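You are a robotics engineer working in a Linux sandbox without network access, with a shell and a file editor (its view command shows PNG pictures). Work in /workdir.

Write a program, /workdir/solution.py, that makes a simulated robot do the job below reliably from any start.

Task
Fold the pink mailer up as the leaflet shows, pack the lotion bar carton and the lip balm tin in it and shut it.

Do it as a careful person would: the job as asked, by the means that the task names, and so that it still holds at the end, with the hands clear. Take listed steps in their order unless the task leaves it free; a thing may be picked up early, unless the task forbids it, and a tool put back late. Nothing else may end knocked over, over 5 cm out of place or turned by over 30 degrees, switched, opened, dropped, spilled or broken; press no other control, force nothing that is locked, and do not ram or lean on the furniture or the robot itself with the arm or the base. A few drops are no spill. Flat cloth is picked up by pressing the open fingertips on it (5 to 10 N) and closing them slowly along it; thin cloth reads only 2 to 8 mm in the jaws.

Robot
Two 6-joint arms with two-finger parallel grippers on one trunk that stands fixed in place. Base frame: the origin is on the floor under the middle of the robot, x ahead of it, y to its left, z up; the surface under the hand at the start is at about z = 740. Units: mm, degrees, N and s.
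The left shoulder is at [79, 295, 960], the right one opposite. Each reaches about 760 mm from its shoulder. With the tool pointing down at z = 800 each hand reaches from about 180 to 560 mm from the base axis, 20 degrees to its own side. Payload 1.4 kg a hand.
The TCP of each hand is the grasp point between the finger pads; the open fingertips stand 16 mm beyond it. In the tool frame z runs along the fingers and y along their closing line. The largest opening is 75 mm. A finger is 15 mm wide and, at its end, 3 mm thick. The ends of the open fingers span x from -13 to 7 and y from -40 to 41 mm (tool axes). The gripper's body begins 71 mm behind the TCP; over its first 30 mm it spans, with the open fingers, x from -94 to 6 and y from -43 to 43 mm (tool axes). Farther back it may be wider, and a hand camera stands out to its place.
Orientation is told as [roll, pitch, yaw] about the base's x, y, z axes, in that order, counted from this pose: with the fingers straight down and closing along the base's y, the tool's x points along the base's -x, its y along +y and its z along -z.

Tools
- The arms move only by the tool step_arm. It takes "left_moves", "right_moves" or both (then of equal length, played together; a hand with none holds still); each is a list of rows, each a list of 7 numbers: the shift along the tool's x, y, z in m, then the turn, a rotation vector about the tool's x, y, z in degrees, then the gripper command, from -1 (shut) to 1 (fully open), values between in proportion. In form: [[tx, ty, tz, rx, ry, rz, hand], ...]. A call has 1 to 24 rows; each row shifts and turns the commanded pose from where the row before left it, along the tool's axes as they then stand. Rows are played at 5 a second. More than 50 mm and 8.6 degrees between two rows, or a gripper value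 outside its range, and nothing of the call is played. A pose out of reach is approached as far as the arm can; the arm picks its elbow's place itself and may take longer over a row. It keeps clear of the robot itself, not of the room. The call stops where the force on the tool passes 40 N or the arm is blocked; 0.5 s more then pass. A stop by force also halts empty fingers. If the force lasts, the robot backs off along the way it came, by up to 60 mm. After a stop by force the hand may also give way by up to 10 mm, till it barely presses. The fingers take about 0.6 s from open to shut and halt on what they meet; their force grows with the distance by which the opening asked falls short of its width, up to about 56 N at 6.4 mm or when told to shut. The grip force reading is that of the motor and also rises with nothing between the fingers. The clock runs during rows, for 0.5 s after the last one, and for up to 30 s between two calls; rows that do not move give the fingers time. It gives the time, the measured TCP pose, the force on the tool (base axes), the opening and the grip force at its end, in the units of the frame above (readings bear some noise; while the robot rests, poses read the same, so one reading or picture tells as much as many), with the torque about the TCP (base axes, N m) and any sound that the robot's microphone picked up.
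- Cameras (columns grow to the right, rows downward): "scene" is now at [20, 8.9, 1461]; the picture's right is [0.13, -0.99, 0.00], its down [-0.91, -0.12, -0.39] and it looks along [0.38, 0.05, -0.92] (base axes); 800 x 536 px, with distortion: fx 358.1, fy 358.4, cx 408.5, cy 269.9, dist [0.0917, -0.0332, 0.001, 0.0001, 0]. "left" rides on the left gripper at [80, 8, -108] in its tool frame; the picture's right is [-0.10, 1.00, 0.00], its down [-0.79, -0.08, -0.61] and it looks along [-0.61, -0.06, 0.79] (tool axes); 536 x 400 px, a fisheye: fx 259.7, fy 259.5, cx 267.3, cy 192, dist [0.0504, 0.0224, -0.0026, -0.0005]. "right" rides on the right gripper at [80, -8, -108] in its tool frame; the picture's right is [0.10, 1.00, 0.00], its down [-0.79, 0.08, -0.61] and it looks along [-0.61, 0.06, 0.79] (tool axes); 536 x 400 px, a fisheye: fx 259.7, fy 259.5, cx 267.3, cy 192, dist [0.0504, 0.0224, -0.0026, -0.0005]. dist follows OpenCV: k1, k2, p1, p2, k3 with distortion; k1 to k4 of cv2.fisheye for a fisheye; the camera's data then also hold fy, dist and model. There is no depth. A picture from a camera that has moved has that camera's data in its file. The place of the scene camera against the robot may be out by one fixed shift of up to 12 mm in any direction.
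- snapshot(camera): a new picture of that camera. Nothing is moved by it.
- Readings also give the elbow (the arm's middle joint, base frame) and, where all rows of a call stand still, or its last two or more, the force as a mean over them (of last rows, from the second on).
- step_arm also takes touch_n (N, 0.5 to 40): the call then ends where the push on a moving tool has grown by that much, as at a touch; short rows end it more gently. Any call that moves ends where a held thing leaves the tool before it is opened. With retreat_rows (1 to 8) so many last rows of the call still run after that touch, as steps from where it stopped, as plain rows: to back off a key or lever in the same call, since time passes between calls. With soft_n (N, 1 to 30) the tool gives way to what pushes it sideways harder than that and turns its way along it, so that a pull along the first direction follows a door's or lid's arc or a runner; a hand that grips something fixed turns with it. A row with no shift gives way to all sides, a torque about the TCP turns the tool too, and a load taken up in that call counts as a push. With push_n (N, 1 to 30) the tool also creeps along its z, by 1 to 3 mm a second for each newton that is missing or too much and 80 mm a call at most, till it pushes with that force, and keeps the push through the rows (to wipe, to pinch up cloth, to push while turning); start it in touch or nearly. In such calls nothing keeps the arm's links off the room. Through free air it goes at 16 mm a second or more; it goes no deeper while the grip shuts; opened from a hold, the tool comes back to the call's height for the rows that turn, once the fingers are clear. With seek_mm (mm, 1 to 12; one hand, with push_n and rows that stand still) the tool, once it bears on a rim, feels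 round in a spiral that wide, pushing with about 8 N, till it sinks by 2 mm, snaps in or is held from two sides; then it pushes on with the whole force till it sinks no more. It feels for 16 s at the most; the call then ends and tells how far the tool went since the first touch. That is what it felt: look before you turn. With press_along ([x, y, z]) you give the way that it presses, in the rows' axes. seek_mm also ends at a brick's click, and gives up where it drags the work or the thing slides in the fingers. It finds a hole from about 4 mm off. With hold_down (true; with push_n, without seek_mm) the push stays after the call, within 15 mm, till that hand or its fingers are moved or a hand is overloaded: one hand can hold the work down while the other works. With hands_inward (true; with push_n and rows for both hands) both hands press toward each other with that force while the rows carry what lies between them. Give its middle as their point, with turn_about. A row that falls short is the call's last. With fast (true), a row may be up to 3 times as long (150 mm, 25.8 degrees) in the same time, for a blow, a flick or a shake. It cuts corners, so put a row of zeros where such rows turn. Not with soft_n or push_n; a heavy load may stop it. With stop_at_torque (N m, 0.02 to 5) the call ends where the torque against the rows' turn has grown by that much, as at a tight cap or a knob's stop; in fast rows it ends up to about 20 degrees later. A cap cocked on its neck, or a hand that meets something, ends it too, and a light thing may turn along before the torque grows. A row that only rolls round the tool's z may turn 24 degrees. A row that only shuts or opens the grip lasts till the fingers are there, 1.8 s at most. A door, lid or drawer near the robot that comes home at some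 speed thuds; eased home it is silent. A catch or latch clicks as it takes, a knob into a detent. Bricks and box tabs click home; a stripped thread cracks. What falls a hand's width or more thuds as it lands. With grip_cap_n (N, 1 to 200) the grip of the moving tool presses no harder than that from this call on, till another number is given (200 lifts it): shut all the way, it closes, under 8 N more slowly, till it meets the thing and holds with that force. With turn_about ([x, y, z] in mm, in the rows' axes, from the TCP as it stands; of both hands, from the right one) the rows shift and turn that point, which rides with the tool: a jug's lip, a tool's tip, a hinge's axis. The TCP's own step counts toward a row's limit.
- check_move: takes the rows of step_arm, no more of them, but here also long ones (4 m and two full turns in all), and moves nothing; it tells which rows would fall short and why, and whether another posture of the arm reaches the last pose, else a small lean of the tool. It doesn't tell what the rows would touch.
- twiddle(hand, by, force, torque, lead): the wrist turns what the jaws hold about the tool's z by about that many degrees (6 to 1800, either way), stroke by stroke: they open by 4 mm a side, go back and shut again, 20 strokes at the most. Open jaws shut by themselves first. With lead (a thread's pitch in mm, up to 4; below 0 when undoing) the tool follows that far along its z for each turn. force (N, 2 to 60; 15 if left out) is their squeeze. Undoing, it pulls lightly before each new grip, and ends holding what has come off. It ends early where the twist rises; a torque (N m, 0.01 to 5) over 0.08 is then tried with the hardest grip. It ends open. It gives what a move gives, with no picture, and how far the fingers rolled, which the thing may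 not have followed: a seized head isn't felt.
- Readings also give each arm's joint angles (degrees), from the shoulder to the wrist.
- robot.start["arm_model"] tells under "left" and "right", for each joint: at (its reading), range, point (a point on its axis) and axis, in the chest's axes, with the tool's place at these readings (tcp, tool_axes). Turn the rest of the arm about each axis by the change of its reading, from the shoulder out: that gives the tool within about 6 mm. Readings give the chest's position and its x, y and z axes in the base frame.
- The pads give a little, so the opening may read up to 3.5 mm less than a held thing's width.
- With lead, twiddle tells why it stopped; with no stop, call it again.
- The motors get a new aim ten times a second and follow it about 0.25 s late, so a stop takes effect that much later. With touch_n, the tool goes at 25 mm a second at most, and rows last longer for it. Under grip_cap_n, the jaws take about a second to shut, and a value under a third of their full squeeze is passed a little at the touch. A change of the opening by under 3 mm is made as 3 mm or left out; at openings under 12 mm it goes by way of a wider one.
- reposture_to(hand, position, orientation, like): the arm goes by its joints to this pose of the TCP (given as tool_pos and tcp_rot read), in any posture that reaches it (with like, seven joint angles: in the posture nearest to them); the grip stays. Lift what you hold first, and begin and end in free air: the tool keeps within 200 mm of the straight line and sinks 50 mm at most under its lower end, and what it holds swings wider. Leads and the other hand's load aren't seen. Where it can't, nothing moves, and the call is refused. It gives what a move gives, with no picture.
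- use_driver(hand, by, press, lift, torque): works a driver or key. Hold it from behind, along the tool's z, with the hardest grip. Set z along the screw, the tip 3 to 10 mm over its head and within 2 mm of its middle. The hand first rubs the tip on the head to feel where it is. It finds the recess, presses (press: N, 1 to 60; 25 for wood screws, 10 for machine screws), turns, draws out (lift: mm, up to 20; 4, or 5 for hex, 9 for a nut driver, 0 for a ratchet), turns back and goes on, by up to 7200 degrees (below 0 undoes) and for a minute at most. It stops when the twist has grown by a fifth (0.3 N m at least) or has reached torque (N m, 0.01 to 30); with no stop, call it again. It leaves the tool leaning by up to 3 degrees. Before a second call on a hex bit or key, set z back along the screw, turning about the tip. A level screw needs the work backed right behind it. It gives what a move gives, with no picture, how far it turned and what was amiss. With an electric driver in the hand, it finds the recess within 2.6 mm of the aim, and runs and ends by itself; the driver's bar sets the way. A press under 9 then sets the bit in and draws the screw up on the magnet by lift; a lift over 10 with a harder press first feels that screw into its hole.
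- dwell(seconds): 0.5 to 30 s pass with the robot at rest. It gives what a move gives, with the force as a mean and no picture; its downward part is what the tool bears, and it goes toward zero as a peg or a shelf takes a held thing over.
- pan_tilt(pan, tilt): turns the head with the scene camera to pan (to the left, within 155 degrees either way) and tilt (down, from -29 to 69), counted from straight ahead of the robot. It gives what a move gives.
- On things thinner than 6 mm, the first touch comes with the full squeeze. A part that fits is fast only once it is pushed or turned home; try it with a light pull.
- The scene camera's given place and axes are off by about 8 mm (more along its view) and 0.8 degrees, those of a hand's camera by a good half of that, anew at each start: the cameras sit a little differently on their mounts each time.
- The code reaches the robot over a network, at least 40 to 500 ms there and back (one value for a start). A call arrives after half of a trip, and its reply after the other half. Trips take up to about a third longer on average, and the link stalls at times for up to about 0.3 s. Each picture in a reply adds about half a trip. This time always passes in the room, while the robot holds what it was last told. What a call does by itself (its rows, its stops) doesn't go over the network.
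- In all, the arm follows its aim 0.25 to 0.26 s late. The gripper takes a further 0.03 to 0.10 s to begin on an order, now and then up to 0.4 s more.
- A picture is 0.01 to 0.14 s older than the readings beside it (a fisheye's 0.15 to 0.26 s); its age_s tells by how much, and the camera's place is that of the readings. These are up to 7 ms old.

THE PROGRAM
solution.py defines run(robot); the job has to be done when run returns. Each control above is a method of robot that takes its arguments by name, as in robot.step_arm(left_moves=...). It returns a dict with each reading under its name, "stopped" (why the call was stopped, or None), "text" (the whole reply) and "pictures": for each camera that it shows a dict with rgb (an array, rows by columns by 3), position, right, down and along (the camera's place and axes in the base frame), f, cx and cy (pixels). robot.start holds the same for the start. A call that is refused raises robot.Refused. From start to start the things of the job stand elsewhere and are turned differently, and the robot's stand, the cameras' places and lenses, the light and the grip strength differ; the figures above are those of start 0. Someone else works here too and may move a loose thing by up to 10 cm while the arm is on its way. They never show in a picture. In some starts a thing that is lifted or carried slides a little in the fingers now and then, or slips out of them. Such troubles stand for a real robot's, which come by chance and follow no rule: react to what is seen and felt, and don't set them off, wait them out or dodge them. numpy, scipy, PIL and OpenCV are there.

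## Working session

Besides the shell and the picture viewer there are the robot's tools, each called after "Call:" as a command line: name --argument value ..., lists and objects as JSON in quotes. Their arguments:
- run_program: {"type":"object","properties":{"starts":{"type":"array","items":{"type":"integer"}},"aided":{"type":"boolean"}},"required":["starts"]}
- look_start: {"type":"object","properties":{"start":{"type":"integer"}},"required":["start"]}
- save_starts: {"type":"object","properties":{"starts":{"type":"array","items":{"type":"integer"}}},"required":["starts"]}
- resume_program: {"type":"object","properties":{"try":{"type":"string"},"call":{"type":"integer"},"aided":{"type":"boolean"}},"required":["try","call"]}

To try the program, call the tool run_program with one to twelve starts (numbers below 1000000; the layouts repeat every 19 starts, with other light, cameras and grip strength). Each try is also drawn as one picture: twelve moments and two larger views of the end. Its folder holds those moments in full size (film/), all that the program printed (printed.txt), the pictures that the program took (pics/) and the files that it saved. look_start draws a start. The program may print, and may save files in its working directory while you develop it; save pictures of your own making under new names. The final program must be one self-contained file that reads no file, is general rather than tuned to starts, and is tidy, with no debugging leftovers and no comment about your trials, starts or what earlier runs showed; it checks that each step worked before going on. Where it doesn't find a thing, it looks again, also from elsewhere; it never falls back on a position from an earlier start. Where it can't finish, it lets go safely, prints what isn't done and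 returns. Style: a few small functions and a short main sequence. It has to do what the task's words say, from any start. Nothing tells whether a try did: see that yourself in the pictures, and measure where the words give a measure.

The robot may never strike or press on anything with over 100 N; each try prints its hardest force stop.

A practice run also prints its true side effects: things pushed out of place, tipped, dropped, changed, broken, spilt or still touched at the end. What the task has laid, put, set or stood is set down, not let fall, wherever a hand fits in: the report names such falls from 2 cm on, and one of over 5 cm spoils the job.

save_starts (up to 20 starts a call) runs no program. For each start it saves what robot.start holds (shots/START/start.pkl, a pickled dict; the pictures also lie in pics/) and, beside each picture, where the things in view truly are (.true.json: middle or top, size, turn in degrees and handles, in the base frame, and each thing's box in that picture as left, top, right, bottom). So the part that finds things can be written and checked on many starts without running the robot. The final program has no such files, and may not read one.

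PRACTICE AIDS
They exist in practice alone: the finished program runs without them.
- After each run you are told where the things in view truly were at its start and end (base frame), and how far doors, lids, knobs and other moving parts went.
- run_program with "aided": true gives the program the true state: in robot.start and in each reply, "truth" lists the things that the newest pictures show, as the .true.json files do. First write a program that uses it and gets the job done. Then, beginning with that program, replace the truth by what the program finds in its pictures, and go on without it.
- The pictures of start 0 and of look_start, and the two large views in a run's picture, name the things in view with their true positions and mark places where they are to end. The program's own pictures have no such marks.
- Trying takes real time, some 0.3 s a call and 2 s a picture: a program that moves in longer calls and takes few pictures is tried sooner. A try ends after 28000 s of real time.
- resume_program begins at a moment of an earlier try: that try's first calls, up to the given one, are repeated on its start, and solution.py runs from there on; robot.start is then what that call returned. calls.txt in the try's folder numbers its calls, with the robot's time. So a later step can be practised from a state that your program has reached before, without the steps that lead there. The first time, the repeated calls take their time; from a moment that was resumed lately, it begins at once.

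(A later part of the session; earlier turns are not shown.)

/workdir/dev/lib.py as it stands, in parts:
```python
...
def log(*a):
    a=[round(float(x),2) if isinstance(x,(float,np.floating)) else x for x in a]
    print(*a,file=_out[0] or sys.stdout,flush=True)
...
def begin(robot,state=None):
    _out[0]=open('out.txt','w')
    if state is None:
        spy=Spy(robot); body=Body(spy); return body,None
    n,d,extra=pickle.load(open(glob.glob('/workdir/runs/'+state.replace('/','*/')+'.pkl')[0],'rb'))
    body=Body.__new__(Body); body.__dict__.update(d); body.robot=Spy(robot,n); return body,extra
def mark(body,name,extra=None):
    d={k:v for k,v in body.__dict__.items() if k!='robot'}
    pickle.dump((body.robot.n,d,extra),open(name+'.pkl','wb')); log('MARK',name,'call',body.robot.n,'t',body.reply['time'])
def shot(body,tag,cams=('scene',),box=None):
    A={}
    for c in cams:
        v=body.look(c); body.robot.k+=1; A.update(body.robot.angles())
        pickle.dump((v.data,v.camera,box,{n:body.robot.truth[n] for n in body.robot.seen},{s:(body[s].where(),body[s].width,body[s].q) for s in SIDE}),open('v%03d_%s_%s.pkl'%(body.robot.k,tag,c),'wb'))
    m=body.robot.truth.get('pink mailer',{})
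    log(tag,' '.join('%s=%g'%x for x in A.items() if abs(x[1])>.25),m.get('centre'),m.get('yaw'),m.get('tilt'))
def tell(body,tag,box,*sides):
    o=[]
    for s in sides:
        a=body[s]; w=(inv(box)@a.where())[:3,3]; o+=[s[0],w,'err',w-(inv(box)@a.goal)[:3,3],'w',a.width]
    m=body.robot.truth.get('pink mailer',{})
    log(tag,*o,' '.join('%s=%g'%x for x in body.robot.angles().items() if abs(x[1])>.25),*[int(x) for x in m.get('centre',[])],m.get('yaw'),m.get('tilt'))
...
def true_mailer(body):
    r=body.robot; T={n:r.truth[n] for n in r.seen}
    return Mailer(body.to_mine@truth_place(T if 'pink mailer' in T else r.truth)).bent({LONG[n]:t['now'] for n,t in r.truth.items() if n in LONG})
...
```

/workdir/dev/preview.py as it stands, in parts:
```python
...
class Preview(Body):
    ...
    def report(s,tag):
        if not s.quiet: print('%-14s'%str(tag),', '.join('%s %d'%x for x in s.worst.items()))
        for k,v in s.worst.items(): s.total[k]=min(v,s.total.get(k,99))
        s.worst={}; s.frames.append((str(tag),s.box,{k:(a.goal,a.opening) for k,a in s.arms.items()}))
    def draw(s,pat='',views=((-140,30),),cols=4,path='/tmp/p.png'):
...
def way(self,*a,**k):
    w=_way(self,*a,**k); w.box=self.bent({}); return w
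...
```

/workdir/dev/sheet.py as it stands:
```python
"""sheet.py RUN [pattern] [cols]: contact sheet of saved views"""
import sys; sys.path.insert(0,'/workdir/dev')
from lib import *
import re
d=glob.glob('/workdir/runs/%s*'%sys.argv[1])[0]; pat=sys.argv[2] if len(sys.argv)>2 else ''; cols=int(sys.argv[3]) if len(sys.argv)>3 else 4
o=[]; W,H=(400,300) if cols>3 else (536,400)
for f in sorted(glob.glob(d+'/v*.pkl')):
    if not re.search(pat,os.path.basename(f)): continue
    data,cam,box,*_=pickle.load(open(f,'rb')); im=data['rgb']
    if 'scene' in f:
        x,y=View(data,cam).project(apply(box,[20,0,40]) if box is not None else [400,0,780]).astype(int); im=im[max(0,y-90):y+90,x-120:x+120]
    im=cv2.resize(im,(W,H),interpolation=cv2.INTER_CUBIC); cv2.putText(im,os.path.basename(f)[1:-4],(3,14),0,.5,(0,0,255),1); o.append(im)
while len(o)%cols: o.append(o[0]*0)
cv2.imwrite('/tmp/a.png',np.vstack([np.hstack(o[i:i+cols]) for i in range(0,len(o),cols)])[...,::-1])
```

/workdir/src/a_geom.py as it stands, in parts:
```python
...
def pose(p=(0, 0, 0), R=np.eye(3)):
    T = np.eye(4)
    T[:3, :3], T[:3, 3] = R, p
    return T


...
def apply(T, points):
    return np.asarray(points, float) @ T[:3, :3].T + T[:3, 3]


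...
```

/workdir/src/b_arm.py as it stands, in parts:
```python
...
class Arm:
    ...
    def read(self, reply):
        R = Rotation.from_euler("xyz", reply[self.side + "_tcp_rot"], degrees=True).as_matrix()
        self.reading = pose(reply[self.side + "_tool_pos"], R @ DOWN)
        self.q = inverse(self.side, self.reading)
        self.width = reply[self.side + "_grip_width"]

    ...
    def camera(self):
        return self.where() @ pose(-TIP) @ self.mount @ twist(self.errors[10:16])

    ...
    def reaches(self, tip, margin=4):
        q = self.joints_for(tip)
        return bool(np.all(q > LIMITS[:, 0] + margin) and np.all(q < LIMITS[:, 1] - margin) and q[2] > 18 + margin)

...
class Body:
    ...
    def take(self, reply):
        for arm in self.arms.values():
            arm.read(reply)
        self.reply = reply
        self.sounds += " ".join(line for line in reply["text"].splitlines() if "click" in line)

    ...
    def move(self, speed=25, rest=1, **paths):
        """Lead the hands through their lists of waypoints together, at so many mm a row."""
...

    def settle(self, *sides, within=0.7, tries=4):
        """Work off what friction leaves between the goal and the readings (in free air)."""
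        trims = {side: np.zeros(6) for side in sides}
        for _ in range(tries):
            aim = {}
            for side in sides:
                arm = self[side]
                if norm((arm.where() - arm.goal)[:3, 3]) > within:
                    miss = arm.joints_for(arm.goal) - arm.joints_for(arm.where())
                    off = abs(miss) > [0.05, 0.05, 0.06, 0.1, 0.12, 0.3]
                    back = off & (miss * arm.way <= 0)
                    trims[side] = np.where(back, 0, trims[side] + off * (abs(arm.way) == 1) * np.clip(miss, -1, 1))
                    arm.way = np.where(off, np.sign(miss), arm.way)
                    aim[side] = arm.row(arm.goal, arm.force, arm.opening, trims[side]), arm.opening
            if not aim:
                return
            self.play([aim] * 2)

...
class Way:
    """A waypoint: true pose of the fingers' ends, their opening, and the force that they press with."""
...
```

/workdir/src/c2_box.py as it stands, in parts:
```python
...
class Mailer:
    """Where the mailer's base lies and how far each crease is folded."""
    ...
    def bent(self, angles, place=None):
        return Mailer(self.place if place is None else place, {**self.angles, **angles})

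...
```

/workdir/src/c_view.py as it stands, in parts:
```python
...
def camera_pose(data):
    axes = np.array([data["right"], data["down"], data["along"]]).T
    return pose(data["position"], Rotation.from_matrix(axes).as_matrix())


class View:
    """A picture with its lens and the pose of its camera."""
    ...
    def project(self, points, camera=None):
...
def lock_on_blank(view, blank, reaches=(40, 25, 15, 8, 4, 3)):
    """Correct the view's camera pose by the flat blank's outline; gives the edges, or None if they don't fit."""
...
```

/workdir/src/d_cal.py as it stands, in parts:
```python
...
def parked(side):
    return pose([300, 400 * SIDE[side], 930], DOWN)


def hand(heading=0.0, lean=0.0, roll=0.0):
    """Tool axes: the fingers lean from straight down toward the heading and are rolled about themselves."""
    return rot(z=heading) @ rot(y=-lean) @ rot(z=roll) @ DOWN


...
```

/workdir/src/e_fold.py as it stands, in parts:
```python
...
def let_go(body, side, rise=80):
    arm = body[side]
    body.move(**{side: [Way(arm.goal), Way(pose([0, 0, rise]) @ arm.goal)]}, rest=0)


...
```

Call:
resume_program --try "037_start3" --call 236 --aided true

```text
start 3: the program ran to its end; ended at 593 s after 25 calls; force stops 0; side effects: none; picture: runs/038_start3/film.png
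truly, at the start (base frame, mm): pink mailer middle [383.0, 40.0, 741.0], turned -87.0 degrees; lotion bar carton middle [511.0, 355.0, 749.0], turned -98.0 degrees; pink mailer inside top [387.0, 40.0, 743.0], turned -87.0 degrees; lip balm tin middle [510.0, -287.0, 748.0], turned -111.0 degrees; pink mailer right inner wall middle [392.0, -146.0, 741.0], turned to -0.0 degrees (shut 90.0, open 0.0); pink mailer left inner wall middle [375.0, 225.0, 741.0], turned to -0.0 degrees (shut 90.0, open 0.0); pink mailer right wall top middle [390.0, -113.0, 741.0], turned to -0.0 degrees (shut 90.0, open 0.0); pink mailer left wall top middle [376.0, 192.0, 741.0], turned to -0.0 degrees (shut 90.0, open 0.0); pink mailer right front ear middle [308.0, -72.0, 741.0], turned to -0.0 degrees (shut 90.0, open 0.0); pink mailer right outer wall middle [389.0, -79.0, 741.0], turned to -0.0 degrees (shut 90.0, open 0.0)
truly, at the end (base frame, mm): pink mailer middle [375.0, 44.0, 742.0], turned -93.0 degrees; lotion bar carton middle [511.0, 355.0, 749.0], turned -98.0 degrees; pink mailer inside top [379.0, 44.0, 743.0], turned -93.0 degrees; lip balm tin middle [510.0, -287.0, 748.0], turned -111.0 degrees; pink mailer left wall top middle [379.0, 130.0, 804.0], turned to 70.7 degrees (shut 90.0, open 0.0); pink mailer front wall middle [320.0, 47.0, 771.0], turned to 82.8 degrees (shut 90.0, open 0.0); pink mailer right front ear middle [314.0, -60.0, 770.0], turned to -1.2 degrees (shut 90.0, open 0.0); pink mailer left inner wall middle [379.0, 124.0, 775.0], turned to 104.9 degrees (shut 90.0, open 0.0); pink mailer left outer wall middle [379.0, 133.0, 772.0], turned to 89.5 degrees (shut 90.0, open 0.0); pink mailer left front ear middle [347.0, 131.0, 773.0],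 turned to 89.4 degrees (shut 90.0, open 0.0); pink mailer right outer wall middle [369.0, -75.0, 742.0], turned to 0.0 degrees (shut 90.0, open 0.0); pink mailer right wall top middle [368.0, -108.0, 742.0], turned to 0.1 degrees (shut 90.0, open 0.0); pink mailer left back ear middle [461.0, 148.0, 742.0], turned to 0.5 degrees (shut 90.0, open 0.0); pink mailer right inner wall middle [366.0, -141.0, 742.0], turned to 0.1 degrees (shut 90.0, open 0.0); pink mailer back wall middle [457.0, 40.0, 741.0], turned to 0.0 degrees (shut 90.0, open 0.0); pink mailer right back ear middle [450.0, -67.0, 742.0], turned to 0.3 degrees (shut 90.0, open 0.0)
truly, parts that move: pink mailer right inner wall turns from 90 (shut) to 0 (open) degrees: -0 at the start, -0 to 0.1 on the way, 0.1 at the end; pink mailer left inner wall turns from 90 (shut) to 0 (open) degrees: -0 at the start, -0 to 109.7 on the way, 104.9 at the end; pink mailer right wall top turns from 90 (shut) to 0 (open) degrees: -0 at the start, -0 to 0.2 on the way, 0.1 at the end; pink mailer left wall top turns from 90 (shut) to 0 (open) degrees: -0 at the start, -0 to 94.8 on the way, 70.7 at the end; pink mailer right front ear turns from 90 (shut) to 0 (open) degrees: -0 at the start, -1.2 to -0 on the way, -1.2 at the end; pink mailer right outer wall turns from 90 (shut) to 0 (open) degrees: -0 at the start, -0.1 to 0.8 on the way, 0 at the end; pink mailer front wall turns from 90 (shut) to 0 (open) degrees: 92.4 at the start, 82.8 to 92.4 on the way, 82.8 at the end; pink mailer left outer wall turns from 90 (shut) to 0 (open) degrees: 41.4 at the start, 41.4 to 90.4 on the way, 89.5 at the end
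```

```bash
cd /workdir; cut -c1-200 $(ls -d runs/* | tail -1)/out.txt
```

```text
(11, 50) g0.7 l [ 1.4 70.3 14.5] err [1.4 5.4 2. ] w 49.9 F=84.2 Lfe=88.8 Lo=86.4 Lt=70.4 Li=69 Rfe=-1.2 373 46 742 -94.0 0
(11, 30) g0.4 l [ 2.2 79.5 12. ] err [ 2.2  4.6 -0.5] w 30.1 F=84.1 Lfe=89.2 Lo=88.5 Lt=80 Li=79.9 Rfe=-1.2 Rbe=0.3 373 45 742 -94.0 0
(11, 22) g1.8 l [ 1.1 80.7 11.9] err [ 1.1  1.8 -0.6] w 20.3 F=83.8 Lfe=89.3 Lo=89 Lt=80.2 Li=88.5 Rfe=-1.2 Rbe=0.3 373 43 742 -94.0 0
(11, 16) g1.1 l [ 2.8 84.2 12.9] err [2.8 2.3 0.4] w 16.3 F=83.2 Lfe=89.3 Lo=89.3 Lt=73.4 Li=99.3 Rfe=-1.2 Rbe=0.3 374 43 742 -94.0 0
(11, 12) g1.4 l [ 1.2 84.7 12.9] err [1.2 0.8 0.4] w 10.6 F=83.1 Lfe=89.5 Lo=89.8 Lt=70.3 Li=108.2 Rfe=-1.2 Rbe=0.3 374 42 742 -93.0 0
(11, 8) g19.7 l [ 3.1 89.8 13. ] err [3.1 3.9 0.5] w 8.8 F=83.1 Lfe=89.5 Lbe=0.5 Lo=89.9 Lt=70.4 Li=109.7 Rfe=-1.2 Rbe=0.3 376 45 742 -93.0 0
(11, 0.01) g19.8 l [ 3.6 91.7 12.9] err [3.6 1.8 0.4] w 8.8 F=83.1 Lfe=89.5 Lbe=0.5 Lo=89.9 Lt=70.4 Li=109.7 Rfe=-1.2 Rbe=0.3 376 48 742 -93.0 0
(11, 30) g0.0 l [ 0.7 79.3 13.5] err [0.7 4.4 1. ] w 29.9 F=83.1 Lfe=89.4 Lbe=0.5 Lo=89.6 Lt=70.1 Li=106.3 Rfe=-1.2 Rbe=0.3 376 46 742 -93.0 0
open F=83.1 Lfe=89.4 Lbe=0.5 Lo=89.6 Lt=70.1 Li=106.3 Lw=0.4 Rfe=-1.2 Rbe=0.3 [376.0, 46.0, 742.0] -93.0 0
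MARK open call 246 t 571.5
press 0 g40.9 l [ 0.8 85.7 67.7] err [0.8 2.2 3.8] w 0.0 F=82.9 Lfe=89.4 Lbe=0.5 Lo=89.5 Lt=70.4 Li=105.6 Lw=0.4 Rfe=-1.2 Rbe=0.3 375 44 741 -93.0 0
press 3 g40.9 l [ 0.9 85.6 67.6] err [0.9 2.1 3.7] w 0.0 F=82.9 Lfe=89.4 Lbe=0.5 Lo=89.5 Lt=70.6 Li=105.3 Lw=0.4 Rfe=-1.2 Rbe=0.3 375 44 741 -93.0 0
press 6 g40.6 l [ 1.2 85.6 67.7] err [1.2 2.1 3.8] w 0.0 F=82.9 Lfe=89.4 Lbe=0.5 Lo=89.5 Lt=70.9 Li=104.9 Lw=0.4 Rfe=-1.2 Rbe=0.3 375 44 741 -93.0 0
press 10 g41.2 l [ 1.2 85.7 68.2] err [1.2 2.2 4.3] w 0.0 F=82.9 Lfe=89.4 Lbe=0.5 Lo=89.5 Lt=71.3 Li=104.5 Lw=0.4 Rfe=-1.2 Rbe=0.3 375 44 741 -93.0 0
press 15 g41.2 l [ 1.7 85.7 68.7] err [1.7 2.2 4.8] w 0.0 F=82.9 Lfe=89.4 Lbe=0.5 Lo=89.5 Lt=71.6 Li=104.2 Lw=0.4 Rfe=-1.2 Rbe=0.3 375 44 741 -93.0 0
press 20 g40.8 l [ 1.8 85.5 68.6] err [1.8 2.  4.7] w 0.0 F=82.9 Lfe=89.3 Lbe=0.5 Lo=89.4 Lt=71.8 Li=104 Lw=0.4 Rfe=-1.2 Rbe=0.3 375 44 742 -93.0 0
press 26 g40.8 l [-0.7 86.7 66.3] err [-0.7  3.2  2.4] w 0.0 F=82.8 Lfe=89.3 Lbe=0.5 Lo=89.4 Lt=71.9 Li=103.8 Lw=0.4 Rfe=-1.2 Rbe=0.3 375 44 741 -93.0 0
up g40.8 l [ 2.6 85.7 94.2] err [2.6 2.2 2.7] w 0.0 F=82.8 Lfe=89.4 Lbe=0.5 Lo=89.5 Lt=70.7 Li=104.9 Lw=0.4 Rfe=-1.2 Rbe=0.3 375 44 742 -93.0 0
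pressed F=82.8 Lfe=89.4 Lbe=0.5 Lo=89.5 Lt=70.7 Li=104.9 Rfe=-1.2 Rbe=0.3 [375.0, 44.0, 742.0] -93.0 0
MARK pressed call 261 t 591.8
```

```bash
cd /workdir; cat > solution.py <<'E'
import sys; sys.path.insert(0,'/workdir/dev')
from lib import *
def run(robot):
    body,M=begin(robot,'038/pressed'); a=body['left']
    box=true_mailer(body)
    body.move(left=[Way(pose([0,0,80])@a.goal),Way(parked('left'),75)],speed=35); let_go(body,'right',90)
    for i,(p,R) in enumerate((((0,110,75),hand(90,15)),((10,50,25),hand(60,45)),((0,60,30),hand(90,35)))):
        W=box.way('left','base',p,R,75); body.move(right=[box.way('left','base',(0,30,110),R,75),W],rest=3)
        shot(body,'tab%d'%i,('right',),box.place)
    body.move(right=[box.way('left','base',(0,0,110),R,75)]); mark(body,'looked')
E
```

```text
(no output)
```

Call:
resume_program --try "038_start3" --call 261 --aided true

```text
start 3: the program crashed; ended at 597 s after 2 calls; force stops 0; side effects: none; picture: runs/039_start3/film.png
truly, at the start (base frame, mm): pink mailer middle [383.0, 40.0, 741.0], turned -87.0 degrees; lotion bar carton middle [511.0, 355.0, 749.0], turned -98.0 degrees; pink mailer inside top [387.0, 40.0, 743.0], turned -87.0 degrees; lip balm tin middle [510.0, -287.0, 748.0], turned -111.0 degrees; pink mailer right inner wall middle [392.0, -146.0, 741.0], turned to -0.0 degrees (shut 90.0, open 0.0); pink mailer left inner wall middle [375.0, 225.0, 741.0], turned to -0.0 degrees (shut 90.0, open 0.0); pink mailer right wall top middle [390.0, -113.0, 741.0], turned to -0.0 degrees (shut 90.0, open 0.0); pink mailer left wall top middle [376.0, 192.0, 741.0], turned to -0.0 degrees (shut 90.0, open 0.0); pink mailer right front ear middle [308.0, -72.0,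 741.0], turned to -0.0 degrees (shut 90.0, open 0.0); pink mailer right outer wall middle [389.0, -79.0, 741.0], turned to -0.0 degrees (shut 90.0, open 0.0)
truly, at the end (base frame, mm): pink mailer middle [375.0, 44.0, 742.0], turned -93.0 degrees; lotion bar carton middle [511.0, 355.0, 749.0], turned -98.0 degrees; pink mailer inside top [379.0, 44.0, 743.0], turned -93.0 degrees; pink mailer front wall middle [320.0, 47.0, 771.0], turned to 82.8 degrees (shut 90.0, open 0.0); pink mailer right front ear middle [314.0, -60.0, 770.0], turned to -1.2 degrees (shut 90.0, open 0.0); pink mailer left wall top middle [379.0, 130.0, 804.0], turned to 70.7 degrees (shut 90.0, open 0.0); pink mailer right outer wall middle [369.0, -75.0, 742.0], turned to 0.0 degrees (shut 90.0, open 0.0); pink mailer left front ear middle [347.0, 131.0, 773.0], turned to 89.4 degrees (shut 90.0, open 0.0); pink mailer left inner wall middle [379.0, 124.0, 775.0], turned to 104.9 degrees (shut 90.0, open 0.0); pink mailer left outer wall middle [379.0, 133.0, 772.0], turned to 89.5 degrees (shut 90.0, open 0.0); pink mailer right wall top middle [368.0, -108.0, 742.0], turned to 0.1 degrees (shut 90.0, open 0.0); pink mailer back wall middle [457.0, 40.0, 741.0], turned to 0.0 degrees (shut 90.0, open 0.0); pink mailer right back ear middle [450.0, -67.0, 742.0], turned to 0.3 degrees (shut 90.0, open 0.0); pink mailer right inner wall middle [366.0, -141.0, 742.0], turned to 0.1 degrees (shut 90.0, open 0.0); pink mailer left back ear middle [461.0, 148.0, 742.0], turned to 0.5 degrees (shut 90.0, open 0.0); pink mailer lid middle [537.0, 36.0, 742.0], turned to 0.0 degrees (shut 90.0, open 0.0)
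truly, parts that move: pink mailer right inner wall turns from 90 (shut) to 0 (open) degrees: -0 at the start, -0 to 0.1 on the way, 0.1 at the end; pink mailer left inner wall turns from 90 (shut) to 0 (open) degrees: -0 at the start, -0 to 109.7 on the way, 104.9 at the end; pink mailer right wall top turns from 90 (shut) to 0 (open) degrees: -0 at the start, -0 to 0.2 on the way, 0.1 at the end; pink mailer left wall top turns from 90 (shut) to 0 (open) degrees: -0 at the start, -0 to 80.2 on the way, 70.7 at the end; pink mailer right front ear turns from 90 (shut) to 0 (open) degrees: -0 at the start, -1.2 to -0 on the way, -1.2 at the end; pink mailer right outer wall turns from 90 (shut) to 0 (open) degrees: -0 at the start, -0.1 to 0.7 on the way, 0 at the end; pink mailer left outer wall turns from 90 (shut) to 0 (open) degrees: 87.7 at the start, 86.4 to 89.9 on the way, 89.5 at the end; pink mailer left front ear turns from 90 (shut) to 0 (open) degrees: 89.1 at the start, 88.8 to 89.5 on the way, 89.4 at the end
Traceback (most recent call last):
  File "solution.py", line 8, in run
    W=box.way('left','base',p,R,75); body.move(right=[box.way('left','base',(0,30,110),R,75),W],rest=3)
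                                     ~~~~~~~~~^^^^^^^^^^^^^^^^^^^^^^^^^^^^^^^^^^^^^^^^^^^^^^^^^^^^^^^^^
  File "/workdir/src/b_arm.py", line 156, in move
    aims.append({side: (self[side].row(p.tip, p.force, p.opening), p.opening) for side, p in points.items()})
                        ~~~~~~~~~~~~~~^^^^^^^^^^^^^^^^^^^^^^^^^^^
  File "/workdir/src/b_arm.py", line 86, in row
    raise Failed("a pose is out of the %s arm's reach" % self.side)
lib.Failed: a pose is out of the right arm's reach
```

```bash
cd /workdir; cut -c1-200 $(ls -d runs/* | tail -1)/out.txt; python dev/sheet.py 039 '' 3
```

```text
Traceback (most recent call last):
  File "/workdir/dev/sheet.py", line 14, in <module>
    cv2.imwrite('/tmp/a.png',np.vstack([np.hstack(o[i:i+cols]) for i in range(0,len(o),cols)])[...,::-1])
                             ~~~~~~~~~^^^^^^^^^^^^^^^^^^^^^^^^^^^^^^^^^^^^^^^^^^^^^^^^^^^^^^^^
ValueError: need at least one array to concatenate
```

View /tmp/a.png

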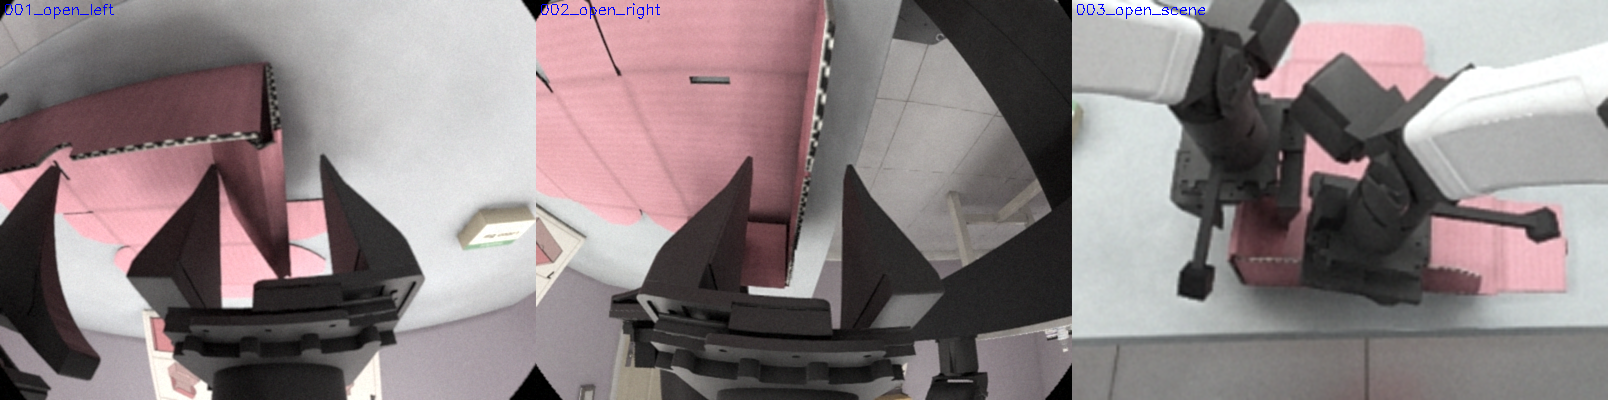

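```bash
cd /workdir; cat > solution.py <<'E'
import sys; sys.path.insert(0,'/workdir/dev')
from lib import *
def run(robot):
    body,M=begin(robot,'038/pressed'); a=body['left']
    box=true_mailer(body)
    body.move(left=[Way(pose([0,0,80])@a.goal),Way(parked('left'),75)],speed=35); let_go(body,'right',90)
    for i,(p,R) in enumerate((((10,50,20),hand(80,42)),((25,45,15),hand(50,25)),((0,-125,15),hand(-30,0)))):
        W=[box.way('left','base',(0,0,100),R,75),box.way('left','base',p,R,75)]
        if not all(body['right'].reaches(w.tip) for w in W): log('no',i); continue
        body.move(right=W,rest=3)
        shot(body,'tab%d'%i,('right',),box.place); body.move(right=W[0])
    mark(body,'looked')
E
rm -f /tmp/a.png
```

```text
(no output)
```

Call:
resume_program --try "038_start3" --call 261 --aided true

```text
start 3: the program ran to its end; ended at 615 s after 11 calls; force stops 0; side effects: none; picture: runs/040_start3/film.png
truly, at the start (base frame, mm): pink mailer middle [383.0, 40.0, 741.0], turned -87.0 degrees; lotion bar carton middle [511.0, 355.0, 749.0], turned -98.0 degrees; pink mailer inside top [387.0, 40.0, 743.0], turned -87.0 degrees; lip balm tin middle [510.0, -287.0, 748.0], turned -111.0 degrees; pink mailer right inner wall middle [392.0, -146.0, 741.0], turned to -0.0 degrees (shut 90.0, open 0.0); pink mailer left inner wall middle [375.0, 225.0, 741.0], turned to -0.0 degrees (shut 90.0, open 0.0); pink mailer right wall top middle [390.0, -113.0, 741.0], turned to -0.0 degrees (shut 90.0, open 0.0); pink mailer left wall top middle [376.0, 192.0, 741.0], turned to -0.0 degrees (shut 90.0, open 0.0); pink mailer right front ear middle [308.0, -72.0, 741.0], turned to -0.0 degrees (shut 90.0, open 0.0); pink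 mailer right outer wall middle [389.0, -79.0, 741.0], turned to -0.0 degrees (shut 90.0, open 0.0)
truly, at the end (base frame, mm): pink mailer middle [372.0, 65.0, 742.0], turned -96.0 degrees; lotion bar carton middle [511.0, 355.0, 749.0], turned -98.0 degrees; pink mailer inside top [376.0, 64.0, 743.0], turned -96.0 degrees; lip balm tin middle [510.0, -287.0, 748.0], turned -111.0 degrees; pink mailer front wall middle [315.0, 71.0, 771.0], turned to 78.6 degrees (shut 90.0, open 0.0); pink mailer left inner wall middle [382.0, 160.0, 804.0], turned to 61.6 degrees (shut 90.0, open 0.0); pink mailer right front ear middle [303.0, -36.0, 770.0], turned to -1.2 degrees (shut 90.0, open 0.0); pink mailer back wall middle [454.0, 56.0, 742.0], turned to -0.0 degrees (shut 90.0, open 0.0); pink mailer left front ear middle [346.0, 156.0, 774.0], turned to 82.3 degrees (shut 90.0, open 0.0); pink mailer right outer wall middle [359.0, -54.0, 742.0], turned to 0.0 degrees (shut 90.0, open 0.0); pink mailer left outer wall middle [384.0, 172.0, 765.0], turned to 51.3 degrees (shut 90.0, open 0.0); pink mailer left wall top middle [386.0, 190.0, 793.0], turned to 51.7 degrees (shut 90.0, open 0.0); pink mailer right back ear middle [441.0, -51.0, 742.0], turned to 0.3 degrees (shut 90.0, open 0.0); pink mailer right wall top middle [356.0, -87.0, 742.0], turned to 0.1 degrees (shut 90.0, open 0.0); pink mailer left back ear middle [464.0, 163.0, 742.0], turned to 0.5 degrees (shut 90.0, open 0.0); pink mailer lid middle [534.0, 47.0, 742.0], turned to 0.0 degrees (shut 90.0, open 0.0)
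truly, parts that move: pink mailer right inner wall turns from 90 (shut) to 0 (open) degrees: -0 at the start, -0 to 0.1 on the way, 0.1 at the end; pink mailer left inner wall turns from 90 (shut) to 0 (open) degrees: -0 at the start, -0 to 105 on the way, 61.6 at the end; pink mailer right wall top turns from 90 (shut) to 0 (open) degrees: -0 at the start, -0 to 0.1 on the way, 0.1 at the end; pink mailer left wall top turns from 90 (shut) to 0 (open) degrees: -0 at the start, -0 to 70.7 on the way, 51.7 at the end; pink mailer right front ear turns from 90 (shut) to 0 (open) degrees: -0 at the start, -1.2 to -0 on the way, -1.2 at the end; pink mailer right outer wall turns from 90 (shut) to 0 (open) degrees: -0 at the start, -0 to -0 on the way, 0 at the end; pink mailer front wall turns from 90 (shut) to 0 (open) degrees: 82.8 at the start, 78.6 to 82.8 on the way, 78.6 at the end; pink mailer left outer wall turns from 90 (shut) to 0 (open) degrees: 89.5 at the start, 51.3 to 89.5 on the way, 51.3 at the end
```

```bash
cd /workdir; cut -c1-200 $(ls -d runs/* | tail -1)/out.txt; python dev/sheet.py 040 '' 3
```

```text
tab0 F=82 Lfe=89.4 Lbe=0.5 Lo=89.5 Lt=70.6 Li=105 Lw=0.4 Rfe=-1.2 Rbe=0.3 [375.0, 44.0, 742.0] -93.0 0
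tab1 F=81.9 Lfe=89 Lbe=0.5 Lo=88 Lt=68.1 Li=83.3 Lw=0.4 Rfe=-1.2 Rbe=0.3 [373.0, 63.0, 742.0] -96.0 0
tab2 F=78.6 Lfe=82.3 Lo=51.3 Li=61.6 Rfe=-1.2 Rbe=0.3 [372.0, 65.0, 742.0] -96.0 0
MARK looked call 272 t 614.5
```

View /tmp/a.png

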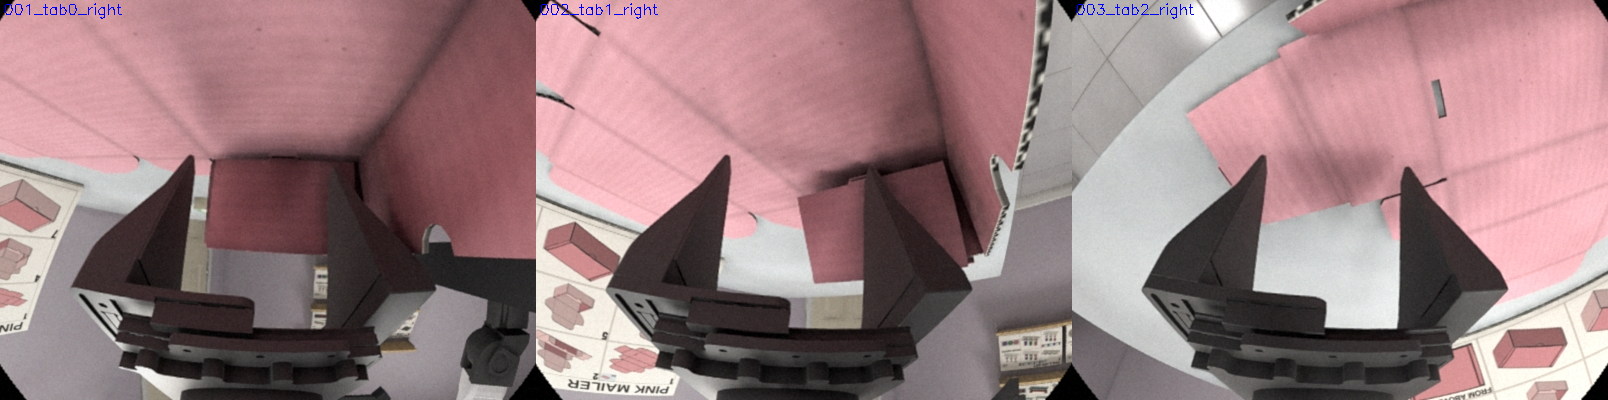

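```bash
cd /workdir; ls runs/006_start3/pics | head -8; cat > /tmp/slot.py <<'E'
import sys; sys.path.insert(0,'/workdir/dev')
from lib import *
import json
n,d,M=pickle.load(open('/workdir/runs/006_start3/cal.pkl','rb'))
o=[];o2=[]
for f in sorted(glob.glob('/workdir/runs/006_start3/pics/*.png')):
    if 'scene' in f: continue
    D=json.load(open(f[:-4]+'.json')); D['rgb']=cv2.imread(f)[...,::-1]
    if 'right' not in D: print(D.keys()); break
    v=View(D,camera_pose(D))
    if not lock_on_blank(v,M): continue
    for s in (1,-1):
      for y0,L in ((83,o),(215,o2)):
        c=apply(inv(M),v.camera[:3,3])-[0,s*y0,3]
        g=np.stack(np.meshgrid(np.arange(-15,15,.125),s*np.arange(y0-10,y0+10,.125),[3.0],indexing='ij'),-1)[:,:,0]
        px=v.project(apply(M,g)).astype(np.float32)
        if norm(c)>235 or px.min()<0 or px[...,1].max()>399 or px[...,0].max()>535: continue
        im=cv2.remap(np.ascontiguousarray(D['rgb']),px[...,0],px[...,1],cv2.INTER_CUBIC)
        if im.mean()<110: continue
        for k in range(0,20): cv2.line(im,(k*8,230 if k%5 else 220),(k*8,239),(0,0,255),1)
        cv2.putText(im,'%d: %d %d %d'%(s,c[0],s*c[1],c[2]),(2,12),0,.4,(0,0,255),1); L.append(im)
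cv2.imwrite('/tmp/a.png',np.hstack((o[:7]+o2[:3]))[...,::-1]); print(len(o),len(o2))
E
python /tmp/slot.py
```

```text
000_left.json
000_left.png
000_right.json
000_right.png
000_scene.json
000_scene.png
004_scene.json
004_scene.png
11 2
```

View /tmp/a.png

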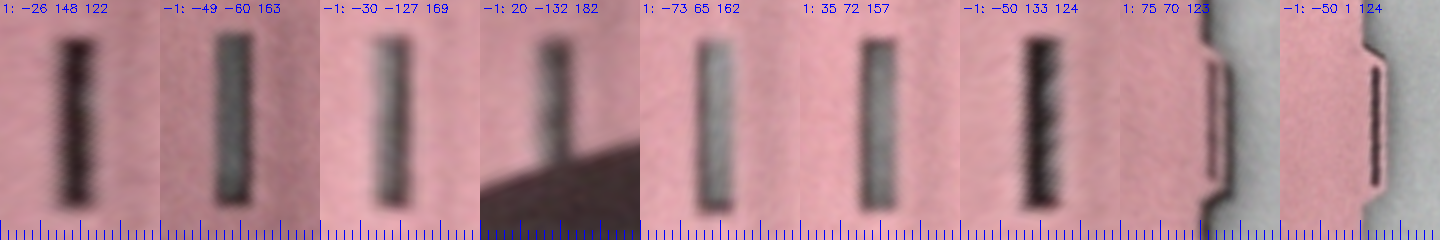

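```bash
cd /workdir; cat > /tmp/pv.py <<'E'
import sys; sys.path.insert(0,'/workdir/dev')
from preview import *
M=pose([375,44,740],rot(z=-3))
box=Mailer(M).bent({'front':83,'left front ear':90,'left outer':90,'left top':70,'left inner':110})
for lx,lf,rx,t,l in ((-30,25,40,20,45),(-25,30,40,25,45),(-20,30,40,30,45),(-20,20,40,30,45),(-10,25,40,30,45),(-25,30,35,25,40)):
    b=Preview(); b.box=box
    L=box.way('left','base',(lx,85,12),hand(0,lf),9); R=box.way('left','base',(rx,84,64),rot(y=t)@hand(90,l),0,(0,0,-20))
    b.move(left=L,right=R,speed=999); b.worst={}; b.move(left=L,right=R); b.report((lx,lf,rx,t,l))
b.draw(views=((-140,30),(90,10),(0,80)),cols=3)
E
python /tmp/pv.py
```

```text
(-30, 25, 40, 20, 45) hands 15, hands* 17, l finger/left outer 0, l finger/left top 0, l finger/left inner 0, r tip/left top -1, r tip/left inner -1
(-25, 30, 40, 25, 45) hands 25, hands* 31, l finger/left outer 0, l finger/left top 0, l finger/left inner 0, r tip/left top -1, r tip/left inner -1
(-20, 30, 40, 30, 45) hands 27, hands* 39, l finger/left outer 0, l finger/left top 0, l finger/left inner 0, r tip/left inner -1
(-20, 20, 40, 30, 45) hands 5, hands* 23, l finger/left outer 0, l finger/left top 0, l finger/left inner 0, r tip/left inner -1
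(-10, 25, 40, 30, 45) hands 8, hands* 23, l finger/left outer 0, l finger/left top 0, l finger/left inner 0, r tip/left inner -1
(-25, 30, 35, 25, 40) hands 21, hands* 25, l finger/left outer 0, l finger/left top 0, l finger/left inner 0, r tip/left top -1, r tip/left inner -1
```

View /tmp/p.png

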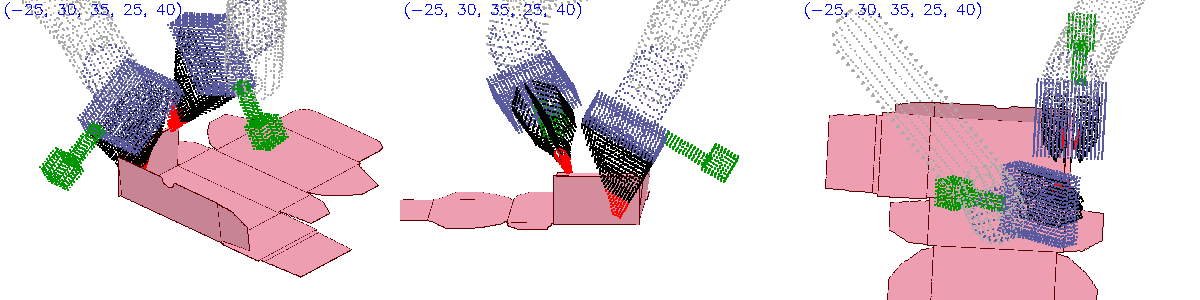

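```bash
cd /workdir; python - <<'E'
import re
p='/workdir/src/b_arm.py'; s=open(p).read()
s=s.replace('''    def settle(self''','''    def cap_grip(self, side, force):
        """Set the most force that a hand squeezes with."""
        still = [0, 0, 0, 0, 0, 0, min(self[side].opening / 37.5 - 1, 1)]
        self.take(self.robot.step_arm(**{side + "_moves": [still]}, grip_cap_n=force))

    def settle(self''')
open(p,'w').write(s)
E
cat > solution.py <<'E'
import sys; sys.path.insert(0,'/workdir/dev')
from lib import *
def run(robot):
    body,M=begin(robot,'038/open'); a=body['left']
    box=true_mailer(body); R=hand(0,10)
    W=lambda z,w,f=0,x=0,R=R:box.way('left','base',(x,85,z),R,w,(0,0,-f))
    def T(t): tell(body,t+' g%s'%body.reply['left_gripper_force'],box.place,'left')
    body.cap_grip('left',3)
    for k in ((20,16),(20,0),(20,0),(20,0,4),(20,0,4,3),(20,0,4,-3),(20,0,8)):
        body.move(left=W(*k),speed=4,rest=3); T(str(k))
    body.cap_grip('left',200)
    for k in ((20,16),(25,16),(25,0),(25,0,15),(25,0,30),(25,0,0)):
        if body.sounds: break
        body.move(left=W(*k),speed=4,rest=2); T(str(k))
    if not body.sounds:
        body.cap_grip('left',4)
        body.move(left=[W(22,18),W(22,18,0,-15,hand(0,36)),W(22,0,0,-15,hand(0,36))],speed=6,rest=3); T('front')
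        let_go(body,'right',110)
        P=lambda z,f=0,y=84:box.way('left','base',(44,y,z),rot(y=30)@hand(90,45),0,(0,0,-f))
        body.move(right=[P(110,0,-30),P(90),P(67)],speed=15); body.settle('right'); mark(body,'two')
        for f in (0,4,8,12,18,25):
            body.move(right=P(62.4,f),speed=4,rest=2); tell(body,'press %d'%f,box.place,'right')
        body.move(right=[P(62),P(90),P(110,0,0)]); T('up')
    body.move(left=Way(a.goal,50),rest=3); T('open')
    shot(body,'open',('left','right'),box.place); mark(body,'open')
E
```

```text
(no output)
```

Call:
resume_program --try "038_start3" --call 246 --aided true

```text
start 3: the program ran to its end; ended at 630 s after 33 calls; force stops 0; side effects: mailer left inner is still touched; picture: runs/041_start3/film.png
truly, at the start (base frame, mm): pink mailer middle [383.0, 40.0, 741.0], turned -87.0 degrees; lotion bar carton middle [511.0, 355.0, 749.0], turned -98.0 degrees; pink mailer inside top [387.0, 40.0, 743.0], turned -87.0 degrees; lip balm tin middle [510.0, -287.0, 748.0], turned -111.0 degrees; pink mailer right inner wall middle [392.0, -146.0, 741.0], turned to -0.0 degrees (shut 90.0, open 0.0); pink mailer left inner wall middle [375.0, 225.0, 741.0], turned to -0.0 degrees (shut 90.0, open 0.0); pink mailer right wall top middle [390.0, -113.0, 741.0], turned to -0.0 degrees (shut 90.0, open 0.0); pink mailer left wall top middle [376.0, 192.0, 741.0], turned to -0.0 degrees (shut 90.0, open 0.0); pink mailer right front ear middle [308.0, -72.0, 741.0], turned to -0.0 degrees (shut 90.0, open 0.0); pink mailer right outer wall middle [389.0, -79.0, 741.0], turned to -0.0 degrees (shut 90.0, open 0.0)
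truly, at the end (base frame, mm): pink mailer middle [358.0, 56.0, 742.0], turned -94.0 degrees; lotion bar carton middle [511.0, 355.0, 749.0], turned -98.0 degrees; pink mailer inside top [362.0, 56.0, 743.0], turned -94.0 degrees; lip balm tin middle [510.0, -287.0, 748.0], turned -111.0 degrees; pink mailer left inner wall middle [363.0, 124.0, 781.0], turned to 82.0 degrees (shut 90.0, open 0.0); pink mailer left outer wall middle [365.0, 145.0, 772.0], turned to 87.7 degrees (shut 90.0, open 0.0); pink mailer left front ear middle [331.0, 144.0, 773.0], turned to 89.0 degrees (shut 90.0, open 0.0); pink mailer left wall top middle [365.0, 143.0, 804.0], turned to 67.0 degrees (shut 90.0, open 0.0); pink mailer front wall middle [303.0, 60.0, 771.0], turned to 82.0 degrees (shut 90.0, open 0.0); pink mailer left back ear middle [446.0, 158.0, 742.0], turned to 0.5 degrees (shut 90.0, open 0.0); pink mailer back wall middle [440.0, 50.0, 742.0], turned to -0.0 degrees (shut 90.0, open 0.0); pink mailer right back ear middle [431.0, -57.0, 742.0], turned to 0.5 degrees (shut 90.0, open 0.0); pink mailer lid middle [520.0, 45.0, 742.0], turned to 0.1 degrees (shut 90.0, open 0.0); pink mailer right outer wall middle [350.0, -63.0, 742.0], turned to 0.0 degrees (shut 90.0, open 0.0); pink mailer right lid wing middle [514.0, -54.0, 742.0], turned to 0.4 degrees (shut 90.0, open 0.0); pink mailer left lid wing middle [527.0, 144.0, 742.0], turned to 0.4 degrees (shut 90.0, open 0.0)
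truly, parts that move: pink mailer right inner wall turns from 90 (shut) to 0 (open) degrees: -0 at the start, -0 to 0.1 on the way, 0.1 at the end; pink mailer left inner wall turns from 90 (shut) to 0 (open) degrees: -0 at the start, -0 to 110.8 on the way, 82 at the end; pink mailer right wall top turns from 90 (shut) to 0 (open) degrees: -0 at the start, -0 to 0.2 on the way, 0.1 at the end; pink mailer left wall top turns from 90 (shut) to 0 (open) degrees: -0 at the start, -0 to 80.2 on the way, 67 at the end; pink mailer right front ear turns from 90 (shut) to 0 (open) degrees: -0 at the start, -1.2 to -0 on the way, -1.2 at the end; pink mailer right outer wall turns from 90 (shut) to 0 (open) degrees: -0 at the start, -0.1 to 0.7 on the way, 0 at the end; pink mailer left outer wall turns from 90 (shut) to 0 (open) degrees: 87.7 at the start, 86.4 to 89.9 on the way, 87.7 at the end; pink mailer left front ear turns from 90 (shut) to 0 (open) degrees: 89.1 at the start, 88.8 to 89.5 on the way, 89 at the end
```

```bash
cd /workdir; cut -c1-200 $(ls -d runs/* | tail -1)/out.txt
```

```text
(20, 16) g0.1 l [ 1.1 89.  20.5] err [ 1.1  4.  -1. ] w 16.3 F=83 Lfe=89.4 Lbe=0.5 Lo=89.5 Lt=71 Li=103.9 Lw=0.4 Rfe=-1.2 Rbe=0.3 376 50 742 -94.0 0
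(20, 0) g7.4 l [-0.4 89.9 20.9] err [-0.4  4.9 -0.6] w 9.1 F=82.9 Lfe=89.5 Lbe=0.5 Lo=89.9 Lt=69.2 Li=110.8 Lw=0.4 Rfe=-1.2 Rbe=0.3 376 49 742 -93.0 0
(20, 0) g6.5 l [-0.5 90.  20.9] err [-0.5  5.  -0.6] w 9.1 F=82.9 Lfe=89.5 Lbe=0.5 Lo=89.9 Lt=69.2 Li=110.8 Lw=0.4 Rfe=-1.2 Rbe=0.3 376 49 742 -93.0 0
(20, 0, 4) g6.7 l [-0.7 90.5 20.5] err [-0.7  5.5 -1. ] w 9.1 F=82.9 Lfe=89.5 Lbe=0.5 Lo=89.9 Lt=69.2 Li=110.8 Lw=0.4 Rfe=-1.2 Rbe=0.3 375 49 742 -93.0 0
(20, 0, 4, 3) g6.7 l [-0.6 90.  20.6] err [-3.6  5.  -0.9] w 9.1 F=82.9 Lfe=89.5 Lbe=0.5 Lo=89.9 Lt=69.7 Li=110.4 Lw=0.4 Rfe=-1.2 Rbe=0.3 375 49 742 -93.0 0
(20, 0, 4, -3) g6.3 l [-0.8 89.1 20.8] err [ 2.2  4.1 -0.7] w 9.1 F=82.9 Lfe=89.5 Lbe=0.5 Lo=89.9 Lt=69.9 Li=110.1 Lw=0.4 Rfe=-1.2 Rbe=0.3 375 49 742 -93.0 0
(20, 0, 8) g6.9 l [-0.4 91.  20.4] err [-0.4  6.  -1.1] w 9.1 F=82.9 Lfe=89.5 Lbe=0.5 Lo=89.9 Lt=71.5 Li=108.7 Lw=0.4 Rfe=-1.2 Rbe=0.3 375 49 742 -93.0 0
(20, 16) g0.0 l [-3.1 91.5 14.5] err [-3.1  6.5 -7. ] w 15.7 F=82.9 Lfe=89.4 Lbe=0.5 Lo=89.8 Lt=69.8 Li=108.9 Lw=0.4 Rfe=-1.2 Rbe=0.3 375 49 742 -93.0 0
(25, 16) g0.1 l [ 0.8 89.9 26.6] err [0.8 4.9 0.1] w 15.7 F=82.9 Lfe=89.4 Lbe=0.5 Lo=89.8 Lt=69.8 Li=108.9 Lw=0.4 Rfe=-1.2 Rbe=0.3 375 49 742 -93.0 0
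(25, 0) g52.9 l [ 0.7 90.2 26.8] err [0.7 5.2 0.3] w 8.3 F=82.8 Lfe=89.5 Lbe=0.5 Lo=89.9 Lt=69.4 Li=110.7 Lw=0.4 Rfe=-1.2 Rbe=0.3 376 49 742 -93.0 0
(25, 0, 15) g53.4 l [ 0.5 90.5 26.3] err [ 0.5  5.5 -0.2] w 8.3 F=82.8 Lfe=89.5 Lbe=0.5 Lo=89.9 Lt=69.5 Li=110.6 Lw=0.4 Rfe=-1.2 Rbe=0.3 375 49 742 -93.0 0
(25, 0, 30) g52.6 l [ 1.2 91.  27.1] err [1.2 6.  0.6] w 8.3 F=82.8 Lfe=89.5 Lbe=0.5 Lo=89.9 Lt=69.6 Li=110.5 Lw=0.4 Rfe=-1.2 Rbe=0.3 375 49 742 -93.0 0
(25, 0, 0) g53.8 l [ 0.6 90.4 26.6] err [0.6 5.4 0.1] w 8.3 F=82.8 Lfe=89.5 Lbe=0.5 Lo=89.9 Lt=69.5 Li=110.6 Lw=0.4 Rfe=-1.2 Rbe=0.3 375 49 742 -93.0 0
front g21.4 l [-15.6  89.3  21.9] err [-0.6  4.3 -1.6] w 8.8 F=82.1 Lfe=89.5 Lbe=0.5 Lo=89.9 Lt=70.3 Li=109.8 Lw=0.4 Rfe=-1.2 Rbe=0.5 361 49 743 -93.0 0
MARK two call 269 t 614.9
press 0 r [39.4 79.9 53.9] err [ -4.6  -4.1 -10. ] w 0.0 F=82.1 Lfe=89.5 Lbe=0.5 Lo=89.9 Lt=70.3 Li=109.8 Lw=0.4 Rfe=-1.2 Rbe=0.5 Rw=0.4 361 49 743 -93.0 0
press 4 r [41.5 74.6 40.1] err [ -2.5  -9.4 -23.8] w 0.0 F=82.1 Lfe=89.5 Lbe=0.5 Lo=89.9 Lt=70.3 Li=109.8 Lw=0.4 Rbe=0.5 Rw=0.4 361 49 743 -93.0 0
press 8 r [33.6 59.3 13.3] err [-10.4 -24.7 -50.6] w 0.0 F=82.1 Lfe=89.5 Lbe=0.5 Lo=89.9 Lt=70.3 Li=109.8 Lw=0.4 Rfe=-1.2 Rbe=0.5 Rw=0.4 361 49 743 -93.0 0
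press 12 r [32.1 56.8  7.1] err [-11.9 -27.2 -56.8] w 0.0 F=82.1 Lfe=89.5 Lbe=0.5 Lo=89.9 Lt=70.1 Li=110 Lw=0.4 Rfe=-1.2 Rbe=0.5 Rw=0.4 359 49 742 -93.0 0
press 18 r [30.  57.8  6.5] err [-14.  -26.2 -57.4] w 0.0 F=82.1 B=0.5 Lfe=89.5 Lbe=0.5 Lo=89.9 Lt=70.1 Li=110 Lw=0.4 Rfe=-1.2 Rbe=0.5 Rw=0.4 358 49 742 -93.0 1
press 25 r [30.  58.1  7.3] err [-14.  -25.9 -56.6] w 0.0 F=82 B=0.5 Lfe=89.5 Lbe=0.5 Lo=89.9 Lt=70.1 Li=110 Lw=0.4 Rfe=-1.2 Rbe=0.5 Rw=0.4 358 49 742 -93.0 1
up g22.1 l [-18.3  89.4  21.8] err [-3.3  4.4 -1.7] w 8.8 F=82 B=0.3 Lfe=89.5 Lbe=0.5 Lo=89.9 Lt=70.2 Li=109.9 Lw=0.4 Rfe=-1.2 Rbe=0.5 Rw=0.4 358 50 742 -93.0 0
open g0.1 l [-16.1  88.4  22.9] err [-1.1  3.4 -0.6] w 49.9 F=82 Lfe=89 Lbe=0.5 Lo=87.7 Lt=67 Li=82.1 Lw=0.4 Rfe=-1.2 Rbe=0.5 Rw=0.4 358 56 742 -94.0 0
open F=82 Lfe=89 Lbe=0.5 Lo=87.7 Lt=67 Li=82 Lw=0.4 Rfe=-1.2 Rbe=0.5 Rw=0.4 [358.0, 56.0, 742.0] -94.0 0
MARK open call 279 t 629.9
```

```bash
cd /workdir; cat > solution.py <<'E'
import sys; sys.path.insert(0,'/workdir/dev')
from lib import *
def run(robot):
    body,M=begin(robot,'041/two'); a=body['left']
    shot(body,'two',('right',)); box=true_mailer(body)
    def T(t): tell(body,t+' g%s'%body.reply['left_gripper_force'],box.place,'left')
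    P=lambda z,f=0,y=85:box.way('left','base',(44,y,z),rot(y=30)@hand(90,45),0,(0,0,-f))
    body.move(right=[P(75),P(66)],speed=10); body.settle('right'); T('pinch')
    for f in (0,4,8,12,18,25):
        body.move(right=P(62.4,f),speed=4,rest=2); tell(body,'press %d'%f,box.place,'right')
    shot(body,'press',('right',),box.place)
    body.move(left=Way(a.goal,13),rest=3); T('13')
    body.move(left=Way(a.goal,0),rest=5); T('0')
    body.move(right=[P(62),P(90),P(110,0,0)]); T('up')
    body.move(left=Way(a.goal,50),rest=3); T('open')
    shot(body,'open',('left','right'),box.place); mark(body,'open')
E
```

```text
(no output)
```

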